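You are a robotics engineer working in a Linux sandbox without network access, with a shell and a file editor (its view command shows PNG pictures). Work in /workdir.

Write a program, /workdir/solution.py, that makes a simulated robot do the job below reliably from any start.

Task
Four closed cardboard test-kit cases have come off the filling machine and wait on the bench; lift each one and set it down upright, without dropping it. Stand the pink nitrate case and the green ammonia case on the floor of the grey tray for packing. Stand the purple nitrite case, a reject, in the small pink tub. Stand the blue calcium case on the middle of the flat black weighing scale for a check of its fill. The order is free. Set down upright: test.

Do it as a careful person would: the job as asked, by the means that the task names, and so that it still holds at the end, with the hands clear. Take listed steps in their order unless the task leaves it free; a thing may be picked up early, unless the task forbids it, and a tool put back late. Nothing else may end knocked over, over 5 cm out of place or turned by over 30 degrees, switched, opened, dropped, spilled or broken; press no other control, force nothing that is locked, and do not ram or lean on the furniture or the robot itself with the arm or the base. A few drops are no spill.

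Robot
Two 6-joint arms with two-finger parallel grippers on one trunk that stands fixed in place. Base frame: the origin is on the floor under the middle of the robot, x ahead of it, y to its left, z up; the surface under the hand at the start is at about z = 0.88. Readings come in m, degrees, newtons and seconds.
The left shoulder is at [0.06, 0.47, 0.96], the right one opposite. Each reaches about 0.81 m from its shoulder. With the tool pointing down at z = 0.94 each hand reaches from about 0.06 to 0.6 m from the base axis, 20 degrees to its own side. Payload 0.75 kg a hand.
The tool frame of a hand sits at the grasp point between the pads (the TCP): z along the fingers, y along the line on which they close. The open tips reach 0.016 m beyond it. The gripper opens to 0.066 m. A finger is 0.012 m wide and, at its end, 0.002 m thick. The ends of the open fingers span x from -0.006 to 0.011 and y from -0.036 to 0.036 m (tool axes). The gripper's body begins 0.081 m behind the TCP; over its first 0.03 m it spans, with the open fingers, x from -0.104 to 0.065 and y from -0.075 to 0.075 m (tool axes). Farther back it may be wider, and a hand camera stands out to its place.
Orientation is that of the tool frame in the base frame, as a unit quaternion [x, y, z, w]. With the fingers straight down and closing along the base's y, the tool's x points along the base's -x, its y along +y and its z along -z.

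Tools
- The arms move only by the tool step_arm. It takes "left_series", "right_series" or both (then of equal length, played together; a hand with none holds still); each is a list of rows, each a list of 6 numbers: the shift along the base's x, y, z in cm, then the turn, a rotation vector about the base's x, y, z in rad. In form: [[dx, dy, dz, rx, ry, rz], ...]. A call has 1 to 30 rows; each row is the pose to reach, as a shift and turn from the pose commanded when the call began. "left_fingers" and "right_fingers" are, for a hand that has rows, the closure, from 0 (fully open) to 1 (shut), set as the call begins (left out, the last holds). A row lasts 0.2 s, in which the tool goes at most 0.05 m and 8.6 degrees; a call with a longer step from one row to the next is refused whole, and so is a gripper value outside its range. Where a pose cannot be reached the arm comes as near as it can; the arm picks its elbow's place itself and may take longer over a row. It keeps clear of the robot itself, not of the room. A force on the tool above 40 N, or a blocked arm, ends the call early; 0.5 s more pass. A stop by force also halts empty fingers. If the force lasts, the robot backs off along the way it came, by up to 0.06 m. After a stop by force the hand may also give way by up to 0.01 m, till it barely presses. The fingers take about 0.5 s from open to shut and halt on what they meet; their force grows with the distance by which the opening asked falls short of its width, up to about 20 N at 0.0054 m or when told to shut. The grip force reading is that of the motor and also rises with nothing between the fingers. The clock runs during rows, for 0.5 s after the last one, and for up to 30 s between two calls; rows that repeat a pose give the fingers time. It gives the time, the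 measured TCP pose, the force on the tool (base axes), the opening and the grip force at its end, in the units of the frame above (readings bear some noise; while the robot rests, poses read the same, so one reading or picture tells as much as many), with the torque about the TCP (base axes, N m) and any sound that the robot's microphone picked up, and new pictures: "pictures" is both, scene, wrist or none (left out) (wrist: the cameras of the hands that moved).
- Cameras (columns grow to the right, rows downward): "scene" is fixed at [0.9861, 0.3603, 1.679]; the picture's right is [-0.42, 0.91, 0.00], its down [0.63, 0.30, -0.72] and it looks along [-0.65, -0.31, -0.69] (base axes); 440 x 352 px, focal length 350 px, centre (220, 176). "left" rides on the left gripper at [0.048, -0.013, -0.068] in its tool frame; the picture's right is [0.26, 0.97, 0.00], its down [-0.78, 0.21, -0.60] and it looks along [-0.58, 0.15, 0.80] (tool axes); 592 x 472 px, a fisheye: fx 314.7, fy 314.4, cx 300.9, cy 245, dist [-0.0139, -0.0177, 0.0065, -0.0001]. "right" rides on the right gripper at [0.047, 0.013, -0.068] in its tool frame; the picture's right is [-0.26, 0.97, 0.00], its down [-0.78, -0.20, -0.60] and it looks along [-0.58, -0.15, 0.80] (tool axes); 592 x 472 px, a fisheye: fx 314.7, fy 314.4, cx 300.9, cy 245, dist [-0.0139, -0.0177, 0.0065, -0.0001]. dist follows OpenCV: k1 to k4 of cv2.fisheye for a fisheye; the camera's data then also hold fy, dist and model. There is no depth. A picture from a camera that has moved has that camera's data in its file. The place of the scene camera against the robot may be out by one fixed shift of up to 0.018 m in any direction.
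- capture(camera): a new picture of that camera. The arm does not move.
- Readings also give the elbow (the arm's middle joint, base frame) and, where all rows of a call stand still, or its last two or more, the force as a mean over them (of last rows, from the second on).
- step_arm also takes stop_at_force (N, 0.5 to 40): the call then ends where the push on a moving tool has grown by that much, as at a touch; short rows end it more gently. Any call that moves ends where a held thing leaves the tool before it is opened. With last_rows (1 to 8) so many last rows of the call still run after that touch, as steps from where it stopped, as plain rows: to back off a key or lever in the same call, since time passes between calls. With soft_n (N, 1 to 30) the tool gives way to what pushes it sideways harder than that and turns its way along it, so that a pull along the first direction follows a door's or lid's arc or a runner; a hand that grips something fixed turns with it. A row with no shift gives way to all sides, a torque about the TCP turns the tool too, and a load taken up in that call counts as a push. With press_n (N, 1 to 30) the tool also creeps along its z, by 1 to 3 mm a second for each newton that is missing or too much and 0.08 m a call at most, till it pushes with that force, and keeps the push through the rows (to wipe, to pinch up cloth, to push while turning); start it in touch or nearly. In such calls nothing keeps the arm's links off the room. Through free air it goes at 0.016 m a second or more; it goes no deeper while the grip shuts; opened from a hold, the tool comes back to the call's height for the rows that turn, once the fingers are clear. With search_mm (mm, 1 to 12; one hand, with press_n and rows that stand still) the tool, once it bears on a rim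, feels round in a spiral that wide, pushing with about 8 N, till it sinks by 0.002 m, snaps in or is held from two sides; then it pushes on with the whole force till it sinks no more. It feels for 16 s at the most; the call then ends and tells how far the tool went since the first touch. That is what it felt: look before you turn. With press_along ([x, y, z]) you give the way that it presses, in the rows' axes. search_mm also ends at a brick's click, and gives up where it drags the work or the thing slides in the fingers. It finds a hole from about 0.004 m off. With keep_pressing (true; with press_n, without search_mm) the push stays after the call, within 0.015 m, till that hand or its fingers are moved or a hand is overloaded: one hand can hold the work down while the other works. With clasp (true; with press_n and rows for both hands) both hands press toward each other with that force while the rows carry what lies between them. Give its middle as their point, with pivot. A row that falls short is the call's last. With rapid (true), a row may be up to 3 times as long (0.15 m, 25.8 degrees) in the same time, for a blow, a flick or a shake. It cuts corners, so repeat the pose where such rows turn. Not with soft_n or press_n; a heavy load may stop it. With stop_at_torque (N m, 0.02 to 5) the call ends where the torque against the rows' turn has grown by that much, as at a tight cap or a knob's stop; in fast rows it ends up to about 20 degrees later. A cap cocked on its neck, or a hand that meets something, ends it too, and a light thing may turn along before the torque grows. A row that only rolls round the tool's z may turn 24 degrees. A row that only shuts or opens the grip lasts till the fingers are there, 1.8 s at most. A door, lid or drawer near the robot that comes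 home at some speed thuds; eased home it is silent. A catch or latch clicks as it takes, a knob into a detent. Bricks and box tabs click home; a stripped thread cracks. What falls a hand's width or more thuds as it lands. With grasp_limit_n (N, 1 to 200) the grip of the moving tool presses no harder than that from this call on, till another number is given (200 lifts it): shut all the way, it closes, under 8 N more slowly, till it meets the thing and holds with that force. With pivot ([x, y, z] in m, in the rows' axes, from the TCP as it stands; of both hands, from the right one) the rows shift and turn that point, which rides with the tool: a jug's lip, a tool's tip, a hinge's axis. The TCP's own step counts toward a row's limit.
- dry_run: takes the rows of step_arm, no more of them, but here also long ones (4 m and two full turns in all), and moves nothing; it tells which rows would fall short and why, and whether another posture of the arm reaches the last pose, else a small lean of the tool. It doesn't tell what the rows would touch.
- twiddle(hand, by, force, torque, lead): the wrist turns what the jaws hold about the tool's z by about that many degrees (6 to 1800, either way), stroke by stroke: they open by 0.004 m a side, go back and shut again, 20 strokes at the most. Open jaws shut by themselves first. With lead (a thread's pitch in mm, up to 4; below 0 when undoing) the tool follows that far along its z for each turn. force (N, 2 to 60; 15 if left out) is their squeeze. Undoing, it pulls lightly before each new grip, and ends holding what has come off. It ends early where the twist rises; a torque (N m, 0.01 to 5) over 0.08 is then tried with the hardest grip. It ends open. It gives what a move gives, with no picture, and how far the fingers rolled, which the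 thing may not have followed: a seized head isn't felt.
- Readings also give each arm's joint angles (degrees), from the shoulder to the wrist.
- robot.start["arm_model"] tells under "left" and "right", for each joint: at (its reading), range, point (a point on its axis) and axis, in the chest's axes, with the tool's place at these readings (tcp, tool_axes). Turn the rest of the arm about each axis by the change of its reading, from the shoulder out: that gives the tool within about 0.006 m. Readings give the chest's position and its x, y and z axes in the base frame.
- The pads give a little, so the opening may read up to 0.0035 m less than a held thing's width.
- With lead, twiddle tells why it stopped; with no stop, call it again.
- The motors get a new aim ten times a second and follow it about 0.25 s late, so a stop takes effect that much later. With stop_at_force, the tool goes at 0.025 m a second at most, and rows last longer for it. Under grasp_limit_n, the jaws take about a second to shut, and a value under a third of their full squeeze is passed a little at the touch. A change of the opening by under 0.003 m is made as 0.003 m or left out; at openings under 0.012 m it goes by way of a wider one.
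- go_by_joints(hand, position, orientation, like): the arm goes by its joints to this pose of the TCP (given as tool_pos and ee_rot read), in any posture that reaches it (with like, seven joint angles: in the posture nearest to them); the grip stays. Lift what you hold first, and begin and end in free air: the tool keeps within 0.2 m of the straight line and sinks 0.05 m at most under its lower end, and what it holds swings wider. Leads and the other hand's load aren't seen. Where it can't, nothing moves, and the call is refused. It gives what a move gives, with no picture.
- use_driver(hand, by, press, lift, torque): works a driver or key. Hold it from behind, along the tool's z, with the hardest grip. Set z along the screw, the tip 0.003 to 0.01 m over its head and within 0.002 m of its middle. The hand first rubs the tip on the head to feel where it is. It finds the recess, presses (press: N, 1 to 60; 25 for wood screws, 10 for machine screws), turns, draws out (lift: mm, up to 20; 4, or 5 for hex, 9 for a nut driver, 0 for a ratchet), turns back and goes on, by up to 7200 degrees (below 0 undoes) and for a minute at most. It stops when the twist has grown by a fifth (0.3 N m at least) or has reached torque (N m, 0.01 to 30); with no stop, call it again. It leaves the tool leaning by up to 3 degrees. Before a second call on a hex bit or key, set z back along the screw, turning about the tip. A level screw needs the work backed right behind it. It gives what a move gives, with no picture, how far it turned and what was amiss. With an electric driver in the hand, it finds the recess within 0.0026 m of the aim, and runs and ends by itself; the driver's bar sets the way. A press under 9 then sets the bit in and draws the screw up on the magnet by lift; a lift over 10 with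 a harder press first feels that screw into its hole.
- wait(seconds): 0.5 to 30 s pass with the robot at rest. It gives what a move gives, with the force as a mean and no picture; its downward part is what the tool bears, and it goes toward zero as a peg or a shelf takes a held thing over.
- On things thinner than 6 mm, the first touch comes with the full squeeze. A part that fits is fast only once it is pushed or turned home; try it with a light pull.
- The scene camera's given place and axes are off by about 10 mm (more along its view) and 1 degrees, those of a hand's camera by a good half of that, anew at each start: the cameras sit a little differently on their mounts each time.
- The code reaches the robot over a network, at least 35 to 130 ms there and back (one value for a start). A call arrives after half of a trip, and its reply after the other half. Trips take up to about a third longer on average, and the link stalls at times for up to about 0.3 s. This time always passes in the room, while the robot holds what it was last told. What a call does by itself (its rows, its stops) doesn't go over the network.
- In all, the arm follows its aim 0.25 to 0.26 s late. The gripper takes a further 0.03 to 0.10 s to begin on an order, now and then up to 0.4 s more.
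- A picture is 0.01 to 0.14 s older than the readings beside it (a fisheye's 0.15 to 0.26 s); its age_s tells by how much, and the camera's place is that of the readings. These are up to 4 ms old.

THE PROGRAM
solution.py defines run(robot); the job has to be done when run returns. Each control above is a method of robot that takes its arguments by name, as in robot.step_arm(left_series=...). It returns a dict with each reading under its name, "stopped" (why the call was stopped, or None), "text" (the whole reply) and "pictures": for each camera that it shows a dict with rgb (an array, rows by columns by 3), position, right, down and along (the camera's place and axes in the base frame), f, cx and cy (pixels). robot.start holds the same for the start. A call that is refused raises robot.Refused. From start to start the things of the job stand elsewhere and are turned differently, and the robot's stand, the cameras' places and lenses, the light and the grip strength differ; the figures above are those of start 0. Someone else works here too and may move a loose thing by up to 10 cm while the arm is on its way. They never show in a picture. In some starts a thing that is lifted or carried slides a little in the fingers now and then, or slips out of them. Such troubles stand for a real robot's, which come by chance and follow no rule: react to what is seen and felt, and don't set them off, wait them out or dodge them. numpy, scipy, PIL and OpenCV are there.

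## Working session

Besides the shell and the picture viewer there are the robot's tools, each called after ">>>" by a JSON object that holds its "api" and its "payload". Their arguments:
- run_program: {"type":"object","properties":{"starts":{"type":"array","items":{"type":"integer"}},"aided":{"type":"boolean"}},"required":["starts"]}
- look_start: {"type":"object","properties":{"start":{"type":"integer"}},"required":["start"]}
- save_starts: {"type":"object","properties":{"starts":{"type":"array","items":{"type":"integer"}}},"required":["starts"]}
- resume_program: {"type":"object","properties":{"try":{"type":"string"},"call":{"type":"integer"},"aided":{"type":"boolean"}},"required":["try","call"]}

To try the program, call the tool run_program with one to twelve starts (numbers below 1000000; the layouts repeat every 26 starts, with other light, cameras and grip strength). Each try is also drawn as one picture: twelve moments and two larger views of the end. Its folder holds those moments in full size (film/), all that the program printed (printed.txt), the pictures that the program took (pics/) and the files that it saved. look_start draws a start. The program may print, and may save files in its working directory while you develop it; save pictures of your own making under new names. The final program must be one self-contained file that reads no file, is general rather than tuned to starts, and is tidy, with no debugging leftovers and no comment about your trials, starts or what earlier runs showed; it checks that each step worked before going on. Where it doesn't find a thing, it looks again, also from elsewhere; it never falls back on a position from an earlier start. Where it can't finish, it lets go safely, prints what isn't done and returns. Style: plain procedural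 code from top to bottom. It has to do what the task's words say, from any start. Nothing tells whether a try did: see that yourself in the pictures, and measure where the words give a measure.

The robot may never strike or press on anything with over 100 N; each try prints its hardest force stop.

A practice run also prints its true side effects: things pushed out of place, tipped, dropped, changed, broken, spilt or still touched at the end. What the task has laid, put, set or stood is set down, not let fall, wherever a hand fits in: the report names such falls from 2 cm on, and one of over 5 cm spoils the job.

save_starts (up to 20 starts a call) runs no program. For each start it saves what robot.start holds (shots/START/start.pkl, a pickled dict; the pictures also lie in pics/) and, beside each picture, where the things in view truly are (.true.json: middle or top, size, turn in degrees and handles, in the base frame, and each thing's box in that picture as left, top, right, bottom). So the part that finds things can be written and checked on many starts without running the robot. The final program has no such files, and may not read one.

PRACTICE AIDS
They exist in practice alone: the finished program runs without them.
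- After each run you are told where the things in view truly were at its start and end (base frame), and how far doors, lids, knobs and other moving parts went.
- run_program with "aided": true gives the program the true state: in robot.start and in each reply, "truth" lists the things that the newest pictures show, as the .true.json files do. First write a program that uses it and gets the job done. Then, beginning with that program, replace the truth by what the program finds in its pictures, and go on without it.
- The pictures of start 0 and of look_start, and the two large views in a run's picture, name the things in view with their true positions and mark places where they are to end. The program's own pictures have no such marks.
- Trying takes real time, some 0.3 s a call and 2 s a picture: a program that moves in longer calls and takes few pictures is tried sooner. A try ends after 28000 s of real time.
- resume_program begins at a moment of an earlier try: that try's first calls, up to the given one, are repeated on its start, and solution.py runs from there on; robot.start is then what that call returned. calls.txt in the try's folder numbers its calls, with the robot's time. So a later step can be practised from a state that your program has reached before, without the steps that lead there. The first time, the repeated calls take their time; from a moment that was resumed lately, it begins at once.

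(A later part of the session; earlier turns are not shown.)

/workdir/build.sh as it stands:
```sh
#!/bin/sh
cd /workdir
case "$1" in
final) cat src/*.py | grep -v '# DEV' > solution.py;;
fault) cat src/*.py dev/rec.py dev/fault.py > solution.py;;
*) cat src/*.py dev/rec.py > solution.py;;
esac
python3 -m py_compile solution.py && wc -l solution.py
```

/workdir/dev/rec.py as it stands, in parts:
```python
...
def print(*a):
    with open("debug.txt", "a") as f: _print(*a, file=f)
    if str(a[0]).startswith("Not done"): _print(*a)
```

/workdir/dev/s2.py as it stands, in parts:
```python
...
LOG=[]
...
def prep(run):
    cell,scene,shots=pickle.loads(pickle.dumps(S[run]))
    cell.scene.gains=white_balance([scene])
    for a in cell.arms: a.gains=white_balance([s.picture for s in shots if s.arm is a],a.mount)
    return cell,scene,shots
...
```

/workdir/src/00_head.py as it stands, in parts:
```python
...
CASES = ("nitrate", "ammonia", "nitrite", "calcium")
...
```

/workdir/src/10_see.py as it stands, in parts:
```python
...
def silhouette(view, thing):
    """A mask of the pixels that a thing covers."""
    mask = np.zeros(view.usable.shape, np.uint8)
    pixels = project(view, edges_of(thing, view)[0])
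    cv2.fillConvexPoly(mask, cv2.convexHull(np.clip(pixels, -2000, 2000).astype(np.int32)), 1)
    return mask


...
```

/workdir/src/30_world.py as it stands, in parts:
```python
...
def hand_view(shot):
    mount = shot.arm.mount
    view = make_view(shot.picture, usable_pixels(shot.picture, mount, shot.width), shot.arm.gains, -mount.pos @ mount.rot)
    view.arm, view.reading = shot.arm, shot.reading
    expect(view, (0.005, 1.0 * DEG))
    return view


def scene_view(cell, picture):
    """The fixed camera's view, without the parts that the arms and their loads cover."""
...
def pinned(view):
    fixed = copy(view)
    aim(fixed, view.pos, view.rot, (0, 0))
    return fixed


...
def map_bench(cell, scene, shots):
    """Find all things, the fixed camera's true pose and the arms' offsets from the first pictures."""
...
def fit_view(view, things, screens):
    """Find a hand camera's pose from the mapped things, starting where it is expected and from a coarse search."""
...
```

```bash
cd /workdir && python3 dev/sum.py runs/022_*; for s in 214 2072; do echo == $s; grep -v "down gap" runs/022_start$s/debug.txt | cut -c1-200; done
```

```text
tart2002 calcium/r1.0 nitrate/r0.5 ammonia/l0.5 nitrite/l0.7 gaps [2, 1, 4, 2] low [5, 24, 19, 23]
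       found calcium [ 0.6   -0.642  0.88 ] 18 32 95.0
tart2005 nitrate/r0.6 calcium/r1.5 ammonia/l0.8 nitrite/l1.0 gaps [1, 2, 2, 2] low [24, 6, 18, 25]
tart2024 nitrite/l0.7 ammonia/l0.8 nitrate/r1.7 calcium/r1.4 gaps [0, 1, 3, 1] low [16, 16, 25, 21]
tart2026 calcium/r1.7 nitrite/l0.6 ammonia/l0.7 nitrate/r2.5 gaps [0, 2, 1, 1] low [23, 15, 18, 23]
tart2029 ammonia/l0.5 nitrite/l0.6 nitrate/r1.0 calcium/r1.4 gaps [3, 2, 1, 1] low [23, 13, 21, 13]
tart2036 nitrate/r0.4 calcium/r1.5 nitrite/l0.8 ammonia/l1.3 gaps [2, 4, 4, 7] low [15, 22, 24, 25]
       found ammonia [0.741 0.637 0.88 ] 19 9 34.0
tart2069 calcium/r0.5 nitrate/r0.4 nitrite/l0.7 ammonia/l1.2 gaps [1, 0, 2, 3] low [21, 21, 22, 14]
       weak ammonia 36 64.0 None
tart2072 nitrate/r0.5 ammonia/l0.6 nitrite/l0.6 calcium/r1.1 calcium/r1.0 gaps [2, 2, 1, 1, 2] low [22, 24, 24, 24, 18]
tart2095 calcium/r0.5 nitrate/r0.4 nitrite/l0.7 ammonia/l1.2 gaps [1, 1, 3, 3] low [23, 23, 23, 19]
       weak nitrate 39 74.0 None
tart2096 calcium/r1.2 nitrate/r0.5 ammonia/l0.6 nitrite/l0.6 gaps [-1, 0, 4, 2] low [0, 20, 18, 24]
       cut None ['left hand out of reach, approached as far as the arm can'] 0 28
start214 nitrate/r0.5 calcium/r1.8 nitrite/l0.6 ammonia/l1.3 gaps [0, -1, 3, 17, 4] low [15, 15, 13, 23, 23]
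       weak nitrate 31 97.0 0.9473684210526315
       LOOK AGAIN {'tray'} ammonia
_start24 calcium/r1.7 nitrite/l0.6 ammonia/l0.7 nitrate/r2.6 gaps [1, 3, 2, 1] low [13, 24, 18, 23]
== 214
   found tray [ 0.41  -0.077  0.88 ] 91 849 1195.0
   found tub [0.465 0.194 0.88 ] 173 422 569.0
   found scale [ 0.633 -0.047  0.88 ] 0 202 279.0
   found nitrate [ 0.306 -0.312  0.88 ] 8 320 423.0
   found ammonia [0.313 0.171 0.88 ] 106 544 669.0
   found nitrite [0.282 0.405 0.88 ] -1 242 317.0
   found calcium [ 0.425 -0.348  0.88 ] 17 250 355.0
nitrate right 0.5 [0.349 0.028 0.   ] [ 0.306 -0.312  0.88   0.146] [ 0.412 -0.137  0.883  6.306] False
  close in 0.96 151
  close in 0.95 170
  closed 0.0444
   grip [19.9 30.   2.1] 3 0.84 136.0
   spot False 0.4 [ 0.412 -0.138  0.883  6.306]
   grip [19.9 30.1  2.4] 3 0.88 134.0
   spot False 0.4 [ 0.413 -0.137  0.883  6.318]
   eased gap 14.7 f 2.5
   grip [19.7 30.3  2.6] 4 0.86 134.0
   eased gap 0.4 f 12.7
calcium right 1.8 [ 0.698  0.028 -0.022] [ 0.424 -0.348  0.88   0.333] [ 0.618 -0.047  0.898  0.875] False
  close in 1.0 132
  close in 0.84 154
  closed 0.0444
   grip [ 39.3  28.1 -19.3] 13 0.99 128.0
   spot False 0.6 [ 0.619 -0.047  0.898  0.696]
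   grip [ 41.7  26.1 -19.5] 6 0.88 120.0
   spot False 0.4 [ 0.62  -0.048  0.898  0.703]
   eased gap 14.8 f -4.6
   grip [ 39.4  27.7 -18.6] 3 0.99 127.0
   eased gap -0.7 f 9.5
nitrite left 0.6 [0.436 0.028 0.   ] [ 0.282  0.404  0.88  -0.029] [0.464 0.194 0.883 6.132] False
  close in 1.0 145
  close in 0.96 149
  closed 0.0444
   grip [24.7 28.8  0.1] 5 0.89 115.0
   spot False 0.6 [0.465 0.194 0.883 6.136]
   grip [24.9 29.  -0. ] 4 0.9 114.0
   spot False 0.6 [0.465 0.194 0.883 6.136]
   eased gap 12.7 f 2.7
   grip [25. 29. -0.] 4 0.89 113.0
   eased gap 2.9 f 15.4
ammonia left 1.3 [0.524 0.028 0.   ] [0.312 0.169 0.88  5.004] [ 0.41  -0.017  0.883  5.594] False
  close in 1.0 134
  close in 0.99 146
  closed 0.0445
   grip [29.8 31.9 -1.4] 2 0.95 104.0
   spot False 0.9 [ 0.409 -0.018  0.883  5.601]
   grip [29.7 31.9 -1.4] 3 0.94 103.0
   spot False 0.9 [ 0.409 -0.018  0.883  5.602]
   eased gap 23.4 f 3.2
   grip [29.4 31.9 -1.4] 4 0.95 104.0
   eased gap 17.2 f -7.0
   grip [29.7 31.8 -1.6] 4 0.97 104.0
   weak nitrate 31 97.0 0.9473684210526315
  LOOK AGAIN {'tray'} ammonia
   found tray [ 0.409 -0.079  0.88 ] 92 515 871.0
   spot False 0.9 [ 0.408 -0.019  0.883  5.615]
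   grip [29.7 31.8 -1.3] 3 0.94 103.0
   spot False 0.9 [ 0.409 -0.018  0.883  5.605]
   eased gap 23.3 f 4.7
   grip [29.4 31.8 -1.4] 0 0.95 104.0
   eased gap 4.1 f -3.0
== 2072
   found tray [ 0.359 -0.006  0.88 ] 91 830 1111.0
   found tub [0.462 0.277 0.88 ] 5 539 656.0
   found scale [0.64  0.001 0.88 ] 0 278 359.0
   found nitrate [ 0.32  -0.299  0.88 ] 49 398 470.0
   found ammonia [0.297 0.204 0.88 ] 133 508 589.0
   found nitrite [0.317 0.407 0.88 ] 98 289 371.0
   found calcium [ 0.458 -0.346  0.88 ] 14 312 394.0
nitrate right 0.5 [0.349 0.028 0.   ] [ 0.32  -0.299  0.88   0.854] [ 0.36  -0.066  0.883  6.299] False
  close in 0.86 190
  close in 0.77 214
  closed 0.0444
   grip [19.4 28.9 -0.7] 4 0.9 147.0
   spot False 0.4 [ 0.359 -0.064  0.883  6.299]
   grip [20.3 29.1 -0.6] 13 0.93 148.0
   spot False 0.4 [ 0.36  -0.064  0.883  6.306]
   eased gap 22.5 f 2.6
   grip [19.5 28.9 -0.4] 5 0.93 148.0
   eased gap 2.4 f 13.6
ammonia left 0.6 [0.349 0.028 0.   ] [0.297 0.203 0.88  5.46 ] [0.357 0.055 0.883 6.304] False
  close in 0.99 158
  close in 0.95 172
  closed 0.0444
   grip [19.3 28.8 -0.7] 0 0.88 143.0
   spot False 0.4 [0.357 0.055 0.883 6.302]
   grip [19.6 29.  -0.7] 0 0.91 142.0
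   spot False 0.4 [0.357 0.055 0.883 6.3  ]
   eased gap 24.0 f 4.2
   grip [19.3 28.7 -0.5] 1 0.82 143.0
   eased gap 2.0 f 10.5
nitrite left 0.6 [0.349 0.028 0.   ] [0.317 0.406 0.88  4.846] [0.462 0.276 0.883 0.112] False
  close in 0.93 157
  close in 0.91 172
  closed 0.0444
   grip [19.9 31.3  0.7] 3 0.91 136.0
   spot False 0.6 [0.462 0.277 0.883 0.101]
   grip [19.9 31.3  0.8] 1 0.89 137.0
   spot False 0.6 [0.462 0.277 0.883 0.103]
   eased gap 23.7 f 6.0
   grip [19.5 30.9  0.9] 4 0.79 139.0
   eased gap 1.4 f 12.2
calcium right 1.1 [0.349 0.028 0.   ] [ 0.458 -0.347  0.88   0.243] [ 0.458 -0.346  0.88   1.047] True
  close in 0.95 152
  close in 0.93 168
  closed 0.0444
   grip [19.8 28.5  1. ] 4 0.89 149.0
   spot True 0.0 [ 0.458 -0.346  0.88   1.047]
   grip [19.9 28.7  1. ] 5 0.89 149.0
   spot True 0.0 [ 0.458 -0.346  0.88   1.047]
   eased gap 23.9 f 4.2
   grip [19.8 28.7  1. ] 3 0.9 148.0
   eased gap 0.6 f 13.9
calcium right 1.0 [1.047 0.028 0.   ] [ 0.459 -0.346  0.88   1.031] [0.623 0.003 0.898 0.872] False
  close in 0.99 113
  close in 0.92 135
  closed 0.0444
   grip [59.9 30.5  0.4] 5 1.0 54.0
   spot False 0.2 [0.623 0.002 0.898 0.878]
   grip [60.2 30.4  0.4] 11 1.0 54.0
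   spot False 0.2 [0.623 0.002 0.898 0.878]
   eased gap 18.0 f 0.7
   grip [60.3 30.4  0.3] 3 1.0 54.0
   eased gap 1.8 f -2.9
```

```bash
cd /workdir && grep -n -A40 "^ammonia left" runs/022_start214/debug.txt | cut -c1-150; cat dev/calls.py; cat dev/downs.py; wc -l runs/022_start214/calls.txt
```

```text
65:ammonia left 1.3 [0.524 0.028 0.   ] [0.312 0.169 0.88  5.004] [ 0.41  -0.017  0.883  5.594] False
66-  close in 1.0 134
67-  close in 0.99 146
68-  closed 0.0445
69-   grip [29.8 31.9 -1.4] 2 0.95 104.0
70-   spot False 0.9 [ 0.409 -0.018  0.883  5.601]
71-   grip [29.7 31.9 -1.4] 3 0.94 103.0
72-   spot False 0.9 [ 0.409 -0.018  0.883  5.602]
73-   down gap 51.0 lag 0.0 f 5.5
74-   down gap 23.4 lag 0.0 f 3.2
75-   eased gap 23.4 f 3.2
76-   grip [29.4 31.9 -1.4] 4 0.95 104.0
77-   down gap 14.1 lag 0.0 f 3.2
78-   down gap 14.6 lag 7.1 f 1.5
79-   down gap 14.2 lag 14.0 f 4.2
80-   down gap 13.1 lag 20.0 f -1.0
81-   down gap 12.2 lag 25.7 f 5.1
82-   eased gap 17.2 f -7.0
83-   grip [29.7 31.8 -1.6] 4 0.97 104.0
84-   weak nitrate 31 97.0 0.9473684210526315
85-  LOOK AGAIN {'tray'} ammonia
86-   found tray [ 0.409 -0.079  0.88 ] 92 515 871.0
87-   spot False 0.9 [ 0.408 -0.019  0.883  5.615]
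88-   grip [29.7 31.8 -1.3] 3 0.94 103.0
89-   spot False 0.9 [ 0.409 -0.018  0.883  5.605]
90-   down gap 49.7 lag 0.0 f 5.6
91-   down gap 23.3 lag 0.0 f 4.7
92-   eased gap 23.3 f 4.7
93-   grip [29.4 31.8 -1.4] 0 0.95 104.0
94-   down gap 13.2 lag 0.0 f 3.6
95-   down gap 8.5 lag 0.0 f 3.8
96-   down gap 5.1 lag 0.0 f 2.6
97-   down gap 4.6 lag 4.5 f 3.0
98-   down gap 4.0 lag 8.9 f 6.7
99-   eased gap 4.1 f -3.0
import sys,pickle,numpy as np
from types import SimpleNamespace
np.set_printoptions(suppress=True,precision=3,linewidth=220)
log=pickle.load(open(sys.argv[1]+'/log.pkl','rb'))
side=sys.argv[2]; a=int(sys.argv[3]); b=int(sys.argv[4])
n=0
for name,kw,r in log:
    if name=='tag':
        if a<=n<=b: print('      tag',kw['tag'])
        continue
    if name!='start': n+=1
    if a<=n<=b and 'clock' in r:
        rows=kw.get(side+'_series')
        extra=[k for k in r if k not in ('pictures','text','stopped','clock') and not k.startswith(('left_','right_','chest'))]
        print(n,name,round(r['clock'],1),None if rows is None else (len(rows),np.round(rows[-1],2).tolist()),kw.get(side+'_fingers'),'\n      pos',np.array(r[side+'_tool_pos']),'F',r[side+'_wrist_force'],'w',r[side+'_width'],'q',r.get(side+'_joint angles'),'elb',r.get(side+'_elbow'),r['stopped'] and r['stopped'][:70],extra)
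import sys,re
for r in sys.argv[1:]:
    t=open(r+'/debug.txt').read()
    for m in re.finditer(r'^calcium (\w+) (\S+) \[(.*?)\] \[.*?\] \[(.*?)\] (\w+)\n((?:  .*\n)*)',t,re.M):
        seq=re.findall(r'(down|eased) gap (\S+)(?: lag (\S+))?',m[6])
        print(r[5:],m[1][0],m[2],' '.join(m[3].split()),'|',' '.join(('E' if a=='eased' else '')+str(round(float(g)))+(f'({round(float(l))})' if l and float(l)>0 else '') for a,g,l in seq))
179 runs/022_start214/calls.txt
```

```bash
cd /workdir && python3 dev/calls.py runs/022_start214 left 112 175 | cut -c1-260 | awk 'NR<=400' | grep -v "^$" | head -150
```

```text
112 step_arm 211.6 (28, [-13.48, 0.59, 3.05, -0.15, -0.13, -1.13]) None 
      pos [0.305 0.203 1.061] F [10.9, -6.0, 5.8] w 0.066 q [35.0, -14.7, 0.0, 111.7, 26.4, 61.6, -46.2] elb [0.045, 0.4809, 1.265] None ["left joints allow a turn about the tool's z of", 'stops so far']
113 step_arm 212.9 (4, [-0.33, 0.08, -1.58, 0.03, -0.03, 0.01]) None 
      pos [0.301 0.203 1.044] F [12.2, -8.0, 4.1] w 0.066 q [36.9, -15.2, 0.0, 115.0, 24.0, 57.7, -45.0] elb [0.0431, 0.483, 1.265] None ["left joints allow a turn about the tool's z of", 'stops so far']
      tag pre
114 step_arm 213.7 (1, [0.0, 0.0, 0.0, 0.0, 0.0, 0.0]) None 
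      pos [0.301 0.203 1.044] F [12.0, -6.9, 4.1] w 0.066 q [36.9, -15.3, 0.0, 115.0, 23.9, 57.7, -45.0] elb [0.0431, 0.483, 1.265] None ["left joints allow a turn about the tool's z of", 'stops so far']
115 step_arm 215.4 (4, [0.67, -0.98, -2.07, 0.0, -0.0, 0.01]) None 
      pos [0.306 0.195 1.033] F [1.2, 0.7, 7.7] w 0.066 q [38.1, -14.1, 0.0, 116.5, 23.7, 53.3, -44.9] elb [0.048, 0.4801, 1.265] None ["left joints allow a turn about the tool's z of", 'stops so far']
116 step_arm 216.6 (3, [0.19, -0.18, -0.95, 0.01, 0.02, -0.0]) None 
      pos [0.306 0.193 1.023] F [0.4, 0.3, 7.0] w 0.066 q [38.1, -12.7, 0.0, 116.7, 24.4, 53.0, -45.2] elb [0.0538, 0.4749, 1.2659] None ["left joints allow a turn about the tool's z of", 'stops so far']
      tag pre
117 step_arm 217.4 (1, [0.0, 0.0, 0.0, 0.0, 0.0, 0.0]) None 
      pos [0.306 0.193 1.022] F [-1.7, 3.3, 3.5] w 0.066 q [38.1, -12.6, 0.0, 116.7, 24.3, 53.0, -45.2] elb [0.0541, 0.474, 1.2661] None ["left joints allow a turn about the tool's z of", 'stops so far']
118 step_arm 218.7 (2, [0.16, 0.06, 0.13, 0.0, -0.0, -0.0]) None 
      pos [0.306 0.193 1.022] F [-3.0, 1.0, 1.6] w 0.066 q [38.1, -12.5, 0.0, 116.7, 24.3, 53.1, -45.2] elb [0.0541, 0.474, 1.2661] None ["left joints allow a turn about the tool's z of", 'stops so far']
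119 step_arm 219.7 (2, [0.17, 0.03, 0.17, -0.0, -0.0, -0.0]) None 
      pos [0.306 0.195 1.022] F [-10.6, 6.7, -6.2] w 0.066 q [37.8, -12.5, 0.0, 116.5, 24.3, 53.9, -45.7] elb [0.055, 0.474, 1.2659] None ["left joints allow a turn about the tool's z of", 'stops so far']
120 step_arm 220.6 (2, [0.18, -0.14, 0.15, -0.0, -0.01, 0.01]) None 
      pos [0.307 0.195 1.022] F [-10.3, 7.9, -3.5] w 0.066 q [37.8, -12.5, 0.0, 116.4, 24.3, 53.8, -45.7] elb [0.055, 0.474, 1.2659] None ["left joints allow a turn about the tool's z of", 'stops so far']
121 step_arm 222.8 (8, [0.93, -2.33, -4.12, -0.0, -0.01, 0.01]) None 
      pos [0.321 0.169 0.987] F [1.9, 1.0, 6.5] w 0.066 q [40.5, -6.1, 0.0, 117.1, 25.1, 44.8, -45.7] elb [0.081, 0.452, 1.2649] None ["left joints allow a turn about the tool's z of", 'stops so far']
122 step_arm 224.0 (3, [-0.46, 0.26, -0.61, 0.01, 0.01, -0.01]) None 
      pos [0.315 0.17  0.979] F [0.8, 0.5, 4.4] w 0.066 q [40.6, -6.1, 0.0, 118.7, 26.1, 44.2, -46.9] elb [0.081, 0.452, 1.2649] None ["left joints allow a turn about the tool's z of", 'stops so far']
123 step_arm 225.0 (2, [0.11, 0.13, 0.2, 0.0, 0.0, 0.0]) None 
      pos [0.315 0.173 0.978] F [-4.6, 3.6, -0.5] w 0.066 q [40.4, -6.1, 0.0, 118.7, 25.7, 44.6, -46.4] elb [0.081, 0.452, 1.2649] None ["left joints allow a turn about the tool's z of", 'stops so far']
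124 step_arm 226.6 (4, [0.0, 0.0, 0.0, 0.0, 0.0, 0.0]) 1.0 
      pos [0.315 0.173 0.978] F [-6.4, 4.2, -0.7] w 0.0445 q [40.4, -6.1, 0.0, 118.6, 25.8, 44.9, -46.4] elb [0.081, 0.452, 1.2649] None ["left joints allow a turn about the tool's z of", 'stops so far']
125 step_arm 228.2 (5, [0.0, 0.0, 3.0, 0.0, 0.0, 0.0]) None 
      pos [0.315 0.175 0.992] F [1.7, -1.1, -12.6] w 0.0445 q [40.0, -6.3, 0.0, 115.4, 23.8, 50.3, -43.8] elb [0.08, 0.4532, 1.2651] None ["left joints allow a turn about the tool's z of", 'stops so far']
      tag load
126 step_arm 228.9 (1, [0.0, 0.0, 0.0, 0.0, 0.0, 0.0]) None 
      pos [0.315 0.175 0.992] F [1.2, -2.2, -11.2] w 0.0445 q [40.0, -6.3, 0.0, 115.4, 23.8, 50.3, -43.8] elb [0.08, 0.4532, 1.2651] None ["left joints allow a turn about the tool's z of", "right joints allow a turn about the tool's z of", 'stops so far']
127 step_arm 232.7 (11, [-0.25, -0.12, 14.58, 0.01, -0.02, -0.03]) None 
      pos [0.315 0.172 1.15 ] F [-8.6, 6.9, -12.7] w 0.0445 q [40.6, -8.7, 0.0, 87.8, 18.1, 77.0, -33.8] elb [0.07, 0.4611, 1.2661] None ["left joints allow a turn about the tool's z of", 'stops so far']
128 step_arm 233.9 (3, [-0.27, 0.2, -1.17, 0.02, 0.01, 0.0]) None 
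      pos [0.315 0.173 1.143] F [2.8, -2.0, 2.5] w 0.0445 q [40.7, -8.8, 0.0, 88.9, 17.7, 76.3, -33.6] elb [0.07, 0.4611, 1.2661] None ["left joints allow a turn about the tool's z of", 'stops so far']
129 step_arm 238.7 (21, [9.52, -18.82, -4.58, 0.02, 0.01, 0.58]) None 
      pos [ 0.408 -0.015  1.09 ] F [6.3, -8.7, 8.1] w 0.0445 q [56.2, 35.7, 0.0, 35.1, -5.7, 82.4, 15.1] elb [0.1839, 0.284, 1.1691] None ["left joints allow a turn about the tool's z of", 'stops so far']
130 step_arm 239.6 (2, [0.18, -0.03, 0.66, -0.02, -0.0, 0.0]) None 
      pos [ 0.409 -0.016  1.096] F [-18.3, 26.1, -16.6] w 0.0445 q [56.2, 36.1, 0.0, 33.4, -5.7, 82.9, 15.2] elb [0.185, 0.283, 1.1669] None ["left joints allow a turn about the tool's z of", 'stops so far']
      tag load
131 step_arm 240.4 (1, [0.0, 0.0, 0.0, 0.0, 0.0, 0.0]) None 
      pos [ 0.409 -0.016  1.097] F [-17.8, 25.5, -15.3] w 0.0445 q [56.2, 36.1, 0.0, 33.4, -5.7, 83.0, 15.2] elb [0.185, 0.283, 1.1669] None ["left joints allow a turn about the tool's z of", "right joints allow a turn about the tool's z of", 'stops so far']
132 step_arm 243.5 (8, [0.09, 0.09, -5.0, -0.0, 0.0, 0.0]) None 
      pos [ 0.411 -0.017  1.025] F [17.0, -25.1, 5.5] w 0.0445 q [56.0, 33.6, 0.0, 51.3, -5.7, 69.6, 16.8] elb [0.1809, 0.291, 1.1771] None ["left joints allow a turn about the tool's z of", 'stops so far']
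133 step_arm 245.1 (5, [-0.08, 0.33, -2.56, -0.03, -0.02, 0.01]) None 
      pos [ 0.41  -0.012  0.997] F [16.3, -24.0, 3.2] w 0.0445 q [55.9, 30.9, 0.0, 61.6, -6.5, 60.4, 18.5] elb [0.1749, 0.3001, 1.187] None ["left joints allow a turn about the tool's z of", 'stops so far']
      tag load
134 step_arm 245.9 (1, [0.0, 0.0, 0.0, 0.0, 0.0, 0.0]) None 
      pos [ 0.41  -0.012  0.997] F [15.8, -23.1, 2.1] w 0.0445 q [55.9, 30.9, 0.0, 61.6, -6.5, 60.4, 18.5] elb [0.1749, 0.3001, 1.187] None ["left joints allow a turn about the tool's z of", "right joints allow a turn about the tool's z of", 'stops so far']
135 step_arm 248.2 (3, [0.06, -0.1, -1.18, -0.0, 0.0, 0.01]) None 
      pos [ 0.411 -0.012  0.988] F [15.5, -22.0, 3.2] w 0.0445 q [55.9, 30.8, 0.0, 63.7, -6.9, 58.2, 19.3] elb [0.1749, 0.3001, 1.187] None ["left joints allow a turn about the tool's z of", 'stops so far']
136 step_arm 249.1 (2, [0.01, -0.13, -0.7, 0.0, 0.01, 0.0]) None 
      pos [ 0.411 -0.013  0.988] F [7.8, -12.2, 1.5] w 0.0445 q [55.9, 30.8, 0.0, 63.7, -6.9, 57.9, 20.0] elb [0.175, 0.3009, 1.1869] None ["left joints allow a turn about the tool's z of", 'stops so far']
137 step_arm 250.1 (2, [-0.02, -0.05, -0.73, 0.01, 0.01, -0.01]) None 
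      pos [ 0.411 -0.013  0.988] F [9.0, -13.2, 4.2] w 0.0445 q [55.9, 30.8, 0.0, 63.8, -6.8, 57.8, 19.9] elb [0.175, 0.3009, 1.1869] None ["left joints allow a turn about the tool's z of", 'stops so far']
138 step_arm 251.1 (2, [0.01, -0.01, -0.71, 0.01, 0.0, -0.0]) None 
      pos [ 0.41  -0.013  0.987] F [-1.3, 2.3, -1.0] w 0.0445 q [56.0, 30.7, 0.0, 64.0, -6.8, 57.6, 19.8] elb [0.1739, 0.2999, 1.187] None ["left joints allow a turn about the tool's z of", 'stops so far']
139 step_arm 252.1 (2, [0.13, 0.02, -0.65, 0.01, 0.01, -0.0]) None 
      pos [ 0.409 -0.013  0.986] F [3.0, -2.6, 5.1] w 0.0445 q [56.0, 30.8, 0.0, 64.1, -6.8, 57.6, 19.4] elb [0.1739, 0.2999, 1.187] None ["left joints allow a turn about the tool's z of", 'stops so far']
140 step_arm 253.3 (3, [0.0, 0.0, 1.08, 0.0, 0.0, 0.0]) None 
      pos [ 0.409 -0.011  0.991] F [-13.9, 19.7, -7.0] w 0.0445 q [56.0, 30.8, 0.0, 62.9, -6.8, 59.5, 19.1] elb [0.1739, 0.2999, 1.187] None ["left joints allow a turn about the tool's z of", 'stops so far']
141 step_arm 255.7 (9, [-0.07, -0.2, 11.36, -0.0, -0.0, -0.03]) None 
      pos [ 0.41  -0.016  1.105] F [-15.6, 23.5, -14.4] w 0.0445 q [55.9, 39.5, 0.0, 25.0, -5.1, 88.2, 14.5] elb [0.193, 0.274, 1.153] None ["left joints allow a turn about the tool's z of", 'stops so far']
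142 step_arm 260.4 (21, [-9.83, 18.53, 3.26, -0.05, -0.02, -0.58]) None 
      pos [0.317 0.165 1.135] F [11.6, -12.5, 6.8] w 0.0445 q [40.4, -7.5, 0.0, 89.5, 20.0, 75.1, -34.4] elb [0.0751, 0.457, 1.2648] None ["left joints allow a turn about the tool's z of", 'stops so far']
143 step_arm 261.4 (2, [-0.45, 0.43, 0.33, -0.0, -0.03, 0.0]) None 
      pos [0.312 0.17  1.139] F [13.1, -8.9, 9.5] w 0.0445 q [40.6, -9.3, 0.0, 90.5, 19.2, 74.8, -34.4] elb [0.068, 0.463, 1.2659] None ["left joints allow a turn about the tool's z of", 'stops so far']
      tag load
144 step_arm 262.2 (1, [0.0, 0.0, 0.0, 0.0, 0.0, 0.0]) None 
      pos [0.312 0.171 1.139] F [12.4, -8.4, 6.8] w 0.0445 q [40.7, -9.3, 0.0, 90.6, 19.1, 74.8, -34.4] elb [0.068, 0.463, 1.2659] None ["left joints allow a turn about the tool's z of", "right joints allow a turn about the tool's z of", 'stops so far']
      tag tour
145 step_arm 266.1 None None 
      pos [0.311 0.171 1.139] F [10.0, -6.9, 4.3] w 0.0445 q [40.7, -9.4, 0.0, 90.7, 19.1, 74.7, -34.4] elb [0.067, 0.4638, 1.2659] None ["right joints allow a turn about the tool's z of", 'stops so far']
146 step_arm 266.9 None None 
      pos [0.311 0.171 1.139] F [9.7, -7.8, 4.2] w 0.0445 q [40.7, -9.5, 0.0, 90.7, 19.1, 74.7, -34.4] elb [0.067, 0.4638, 1.2659] None ["right joints allow a turn about the tool's z of", 'stops so far']
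147 step_arm 271.5 None None 
      pos [0.311 0.171 1.14 ] F [8.9, -6.1, 3.0] w 0.0445 q [40.7, -9.6, 0.0, 90.8, 19.0, 74.7, -34.4] elb [0.067, 0.4638, 1.2659] None ["right joints allow a turn about the tool's z of", 'stops so far']
148 step_arm 272.3 None None 
      pos [0.311 0.171 1.14 ] F [7.5, -5.0, 2.7] w 0.0445 q [40.7, -9.6, 0.0, 90.8, 19.0, 74.7, -34.4] elb [0.067, 0.4638, 1.2659] None ["right joints allow a turn about the tool's z of", 'stops so far']
149 step_arm 275.1 None None 
      pos [0.311 0.171 1.14 ] F [7.6, -4.9, 2.0] w 0.0445 q [40.7, -9.7, 0.0, 90.9, 19.0, 74.7, -34.4] elb [0.066, 0.4649, 1.2661] None ["right joints allow a turn about the tool's z of", 'stops so far']
150 step_arm 275.8 None None 
      pos [0.311 0.171 1.14 ] F [6.8, -5.6, 0.6] w 0.0445 q [40.7, -9.7, 0.0, 90.9, 19.0, 74.7, -34.4] elb [0.066, 0.4649, 1.2661] None ["right joints allow a turn about the tool's z of", 'stops so far']
151 step_arm 278.2 None None 
      pos [0.31  0.171 1.14 ] F [6.2, -4.7, 0.7] w 0.0445 q [40.8, -9.7, 0.0, 90.9, 19.0, 74.6, -34.4] elb [0.066, 0.4649, 1.2661] None ["right joints allow a turn about the tool's z of", 'stops so far']
152 step_arm 279.0 None None 
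      pos [0.31  0.171 1.14 ] F [6.7, -4.6, 1.0] w 0.0445 q [40.8, -9.7, 0.0, 90.9, 19.0, 74.6, -34.4] elb [0.066, 0.4649, 1.2661] None ["right joints allow a turn about the tool's z of", 'stops so far']
153 step_arm 282.0 None None 
      pos [0.31  0.171 1.14 ] F [5.7, -3.9, 0.5] w 0.0444 q [40.8, -9.8, 0.0, 90.9, 19.0, 74.6, -34.4] elb [0.066, 0.4649, 1.2661] None ["right joints allow a turn about the tool's z of", 'stops so far']
154 step_arm 282.8 None None 
      pos [0.31  0.171 1.141] F [6.0, -3.7, 1.2] w 0.0444 q [40.8, -9.8, 0.0, 90.9, 19.0, 74.6, -34.4] elb [0.066, 0.4649, 1.2661] None ["right joints allow a turn about the tool's z of", 'stops so far']
155 step_arm 285.6 None None 
      pos [0.31  0.171 1.141] F [5.7, -4.1, 0.5] w 0.0444 q [40.8, -9.9, 0.0, 90.9, 19.0, 74.6, -34.4] elb [0.066, 0.4649, 1.2661] None ["right joints allow a turn about the tool's z of", 'stops so far']
156 step_arm 286.4 None None 
      pos [0.31  0.172 1.141] F [5.0, -4.5, 0.0] w 0.0444 q [40.8, -9.9, 0.0, 90.9, 19.0, 74.6, -34.4] elb [0.066, 0.4649, 1.2661] None ["right joints allow a turn about the tool's z of", 'stops so far']
157 step_arm 291.4 None None 
      pos [0.31  0.172 1.141] F [4.8, -2.9, -0.4] w 0.0444 q [40.8, -9.9, 0.0, 90.9, 19.0, 74.6, -34.3] elb [0.0651, 0.466, 1.266] None ["right joints allow a turn about the tool's z of", 'stops so far']
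158 step_arm 292.1 None None 
      pos [0.31  0.172 1.141] F [3.2, -3.1, 0.0] w 0.0444 q [40.8, -10.0, 0.0, 90.9, 19.0, 74.6, -34.3] elb [0.0651, 0.466, 1.266] None ["right joints allow a turn about the tool's z of", 'stops so far']
159 step_arm 294.8 None None 
      pos [0.31  0.172 1.142] F [3.6, -2.8, -0.7] w 0.0444 q [40.8, -10.0, 0.0, 90.9, 19.0, 74.6, -34.3] elb [0.0651, 0.466, 1.266] None ["right joints allow a turn about the tool's z of", 'stops so far']
160 step_arm 295.6 None None 
      pos [0.31  0.172 1.142] F [4.2, -3.2, -0.1] w 0.0444 q [40.8, -10.0, 0.0, 90.9, 19.0, 74.6, -34.3] elb [0.0651, 0.466, 1.266] None ["right joints allow a turn about the tool's z of", 'stops so far']
161 step_arm 296.7 (1, [0.0, 0.0, 0.0, 0.0, 0.0, 0.0]) None 
      pos [0.31  0.172 1.142] F [3.3, -2.8, -0.6] w 0.0444 q [40.8, -10.0, 0.0, 90.9, 19.0, 74.6, -34.3] elb [0.0651, 0.466, 1.266] None ["left joints allow a turn about the tool's z of", "right joints allow a turn about the tool's z of", 'stops so far']
162 step_arm 301.6 (4, [0.0, -0.0, 0.0, -0.0, 0.0, 0.0]) None 
      pos [0.31  0.172 1.142] F [5.5, -6.0, 5.3] w 0.0444 q [40.8, -10.1, 0.0, 91.0, 19.0, 74.6, -34.3] elb [0.0651, 0.466, 1.266] None ["left joints allow a turn about the tool's z of", 'stops so far']
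163 step_arm 306.6 (22, [9.87, -18.83, -4.52, 0.05, 0.03, 0.6]) None 
      pos [ 0.407 -0.012  1.097] F [5.4, -7.7, 8.0] w 0.0444 q [56.5, 34.8, 0.0, 35.5, -6.8, 82.4, 16.0] elb [0.181, 0.286, 1.1721] None ["left joints allow a turn about the tool's z of", 'stops so far']
164 step_arm 307.6 (2, [0.13, -0.42, -0.05, -0.01, 0.01, 0.0]) None 
      pos [ 0.407 -0.017  1.095] F [-17.6, 26.3, -15.7] w 0.0444 q [56.5, 36.2, 0.0, 33.4, -6.0, 83.1, 16.0] elb [0.1841, 0.2819, 1.1671] None ["left joints allow a turn about the tool's z of", 'stops so far']
      tag load
165 step_arm 308.4 (1, [0.0, 0.0, 0.0, 0.0, 0.0, 0.0]) None 
      pos [ 0.407 -0.017  1.095] F [-17.6, 25.8, -14.9] w 0.0444 q [56.5, 36.2, 0.0, 33.3, -6.0, 83.1, 16.0] elb [0.1841, 0.2819, 1.1671] None ["left joints allow a turn about the tool's z of", "right joints allow a turn about the tool's z of", 'stops so far']
166 step_arm 311.7 (8, [0.26, 0.16, -4.99, -0.0, 0.0, -0.0]) None 
      pos [ 0.41  -0.021  1.023] F [18.4, -28.6, 5.6] w 0.0444 q [56.4, 34.8, 0.0, 49.2, -6.0, 70.9, 17.1] elb [0.182, 0.287, 1.1721] None ["left joints allow a turn about the tool's z of", 'stops so far']
167 step_arm 313.4 (5, [0.0, 0.0, -2.48, 0.0, 0.0, 0.0]) None 
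      pos [ 0.41  -0.019  0.997] F [17.3, -26.4, 4.7] w 0.0444 q [56.3, 33.9, 0.0, 55.8, -6.3, 65.3, 17.9] elb [0.1799, 0.29, 1.176] None ["left joints allow a turn about the tool's z of", 'stops so far']
      tag load
168 step_arm 314.2 (1, [0.0, 0.0, 0.0, 0.0, 0.0, 0.0]) None 
      pos [ 0.41  -0.019  0.997] F [17.2, -25.2, 3.1] w 0.0444 q [56.3, 33.9, 0.0, 55.9, -6.3, 65.3, 17.9] elb [0.1799, 0.29, 1.176] None ["left joints allow a turn about the tool's z of", "right joints allow a turn about the tool's z of", 'stops so far']
169 step_arm 316.4 (3, [0.0, 0.0, -1.17, 0.0, 0.0, 0.0]) None 
      pos [ 0.41  -0.018  0.987] F [16.2, -26.0, 3.6] w 0.0444 q [56.3, 33.7, 0.0, 58.3, -6.4, 63.0, 18.0] elb [0.18, 0.2899, 1.177] None ["left joints allow a turn about the tool's z of", 'stops so far']
170 step_arm 317.4 (2, [0.0, 0.0, -0.66, 0.0, 0.0, 0.0]) None 
      pos [ 0.41  -0.018  0.982] F [15.0, -23.2, 3.8] w 0.0444 q [56.3, 33.6, 0.0, 59.3, -6.5, 61.8, 18.3] elb [0.18, 0.291, 1.1771] None ["left joints allow a turn about the tool's z of", 'stops so far']
171 step_arm 318.5 (2, [0.0, 0.0, -0.5, 0.0, 0.0, 0.0]) None 
      pos [ 0.41  -0.018  0.979] F [16.4, -25.1, 2.6] w 0.0444 q [56.2, 33.5, 0.0, 60.2, -6.5, 61.0, 18.3] elb [0.18, 0.291, 1.1771] None ["left joints allow a turn about the tool's z of", 'stops so far']
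172 step_arm 319.5 (2, [0.0, 0.0, -0.5, 0.0, 0.0, 0.0]) None 
      pos [ 0.41  -0.017  0.978] F [13.3, -18.9, 3.0] w 0.0444 q [56.2, 33.1, 0.0, 61.2, -6.7, 59.9, 18.6] elb [0.179, 0.292, 1.1788] None ["left joints allow a turn about the tool's z of", 'stops so far']
173 step_arm 320.5 (2, [0.0, 0.0, -0.5, 0.0, 0.0, 0.0]) None 
      pos [ 0.41  -0.017  0.978] F [13.7, -21.6, 6.7] w 0.0444 q [56.2, 32.6, 0.0, 62.2, -6.6, 59.0, 18.6] elb [0.1778, 0.2941, 1.1811] None ["left joints allow a turn about the tool's z of", 'stops so far']
174 step_arm 321.5 (2, [0.0, 0.0, 0.25, 0.0, 0.0, 0.0]) None 
      pos [ 0.41  -0.017  0.978] F [2.7, -4.2, -3.0] w 0.0444 q [56.2, 32.6, 0.0, 62.2, -6.6, 59.1, 18.6] elb [0.1778, 0.2941, 1.1811] None ["left joints allow a turn about the tool's z of", 'stops so far']
175 step_arm 323.1 (4, [0.0, 0.0, 0.0, 0.0, 0.0, 0.0]) 0.0 
      pos [ 0.409 -0.017  0.978] F [9.2, -14.5, 4.2] w 0.066 q [56.2, 32.6, 0.0, 62.2, -6.5, 59.2, 18.6] elb [0.1778, 0.2941, 1.1811] None ["left joints allow a turn about the tool's z of", 'stops so far']
```

```bash
cd /workdir && cat > dev/y2.py <<'E'
from s2 import *
def two(run):
    LOG.clear(); cell,scene,shots=prep(run)
    map_bench(cell,scene_view(cell,scene),shots); things=[t for n,t in cell.things.items() if n!='drill']
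    views=[hand_view(s) for s in shots[2:]]
    for v in views: fit_view(v,things,[cell.things['drill']])
    views=[pinned(v) for v in views+[cell.scene]]; out=[]
    for n in CASES:
        t=cell.things[n]; masks=[silhouette(v,t)*v.usable for v in views]
        c={m:sum((v.maps[m]*k).sum() for v,k in zip(views,masks)) for m in CASES}
        out.append(max(c[m] for m in CASES if m!=n)/c[n])
    return out
if __name__=='__main__':
    R=np.array(Pool(2).map(two,list(S)[::2]+[r for r in S if r.endswith('214')]))
    print('other/own colour: max',R.max(0),'median',np.median(R,0))
E
timeout 570 python3 dev/y2.py
```

```text
other/own colour: max [0.009 0.    0.291 0.225] median [0.001 0.    0.08  0.009]
```

```bash
cd /workdir && ./build.sh fault
```

```text
1506 solution.py
```

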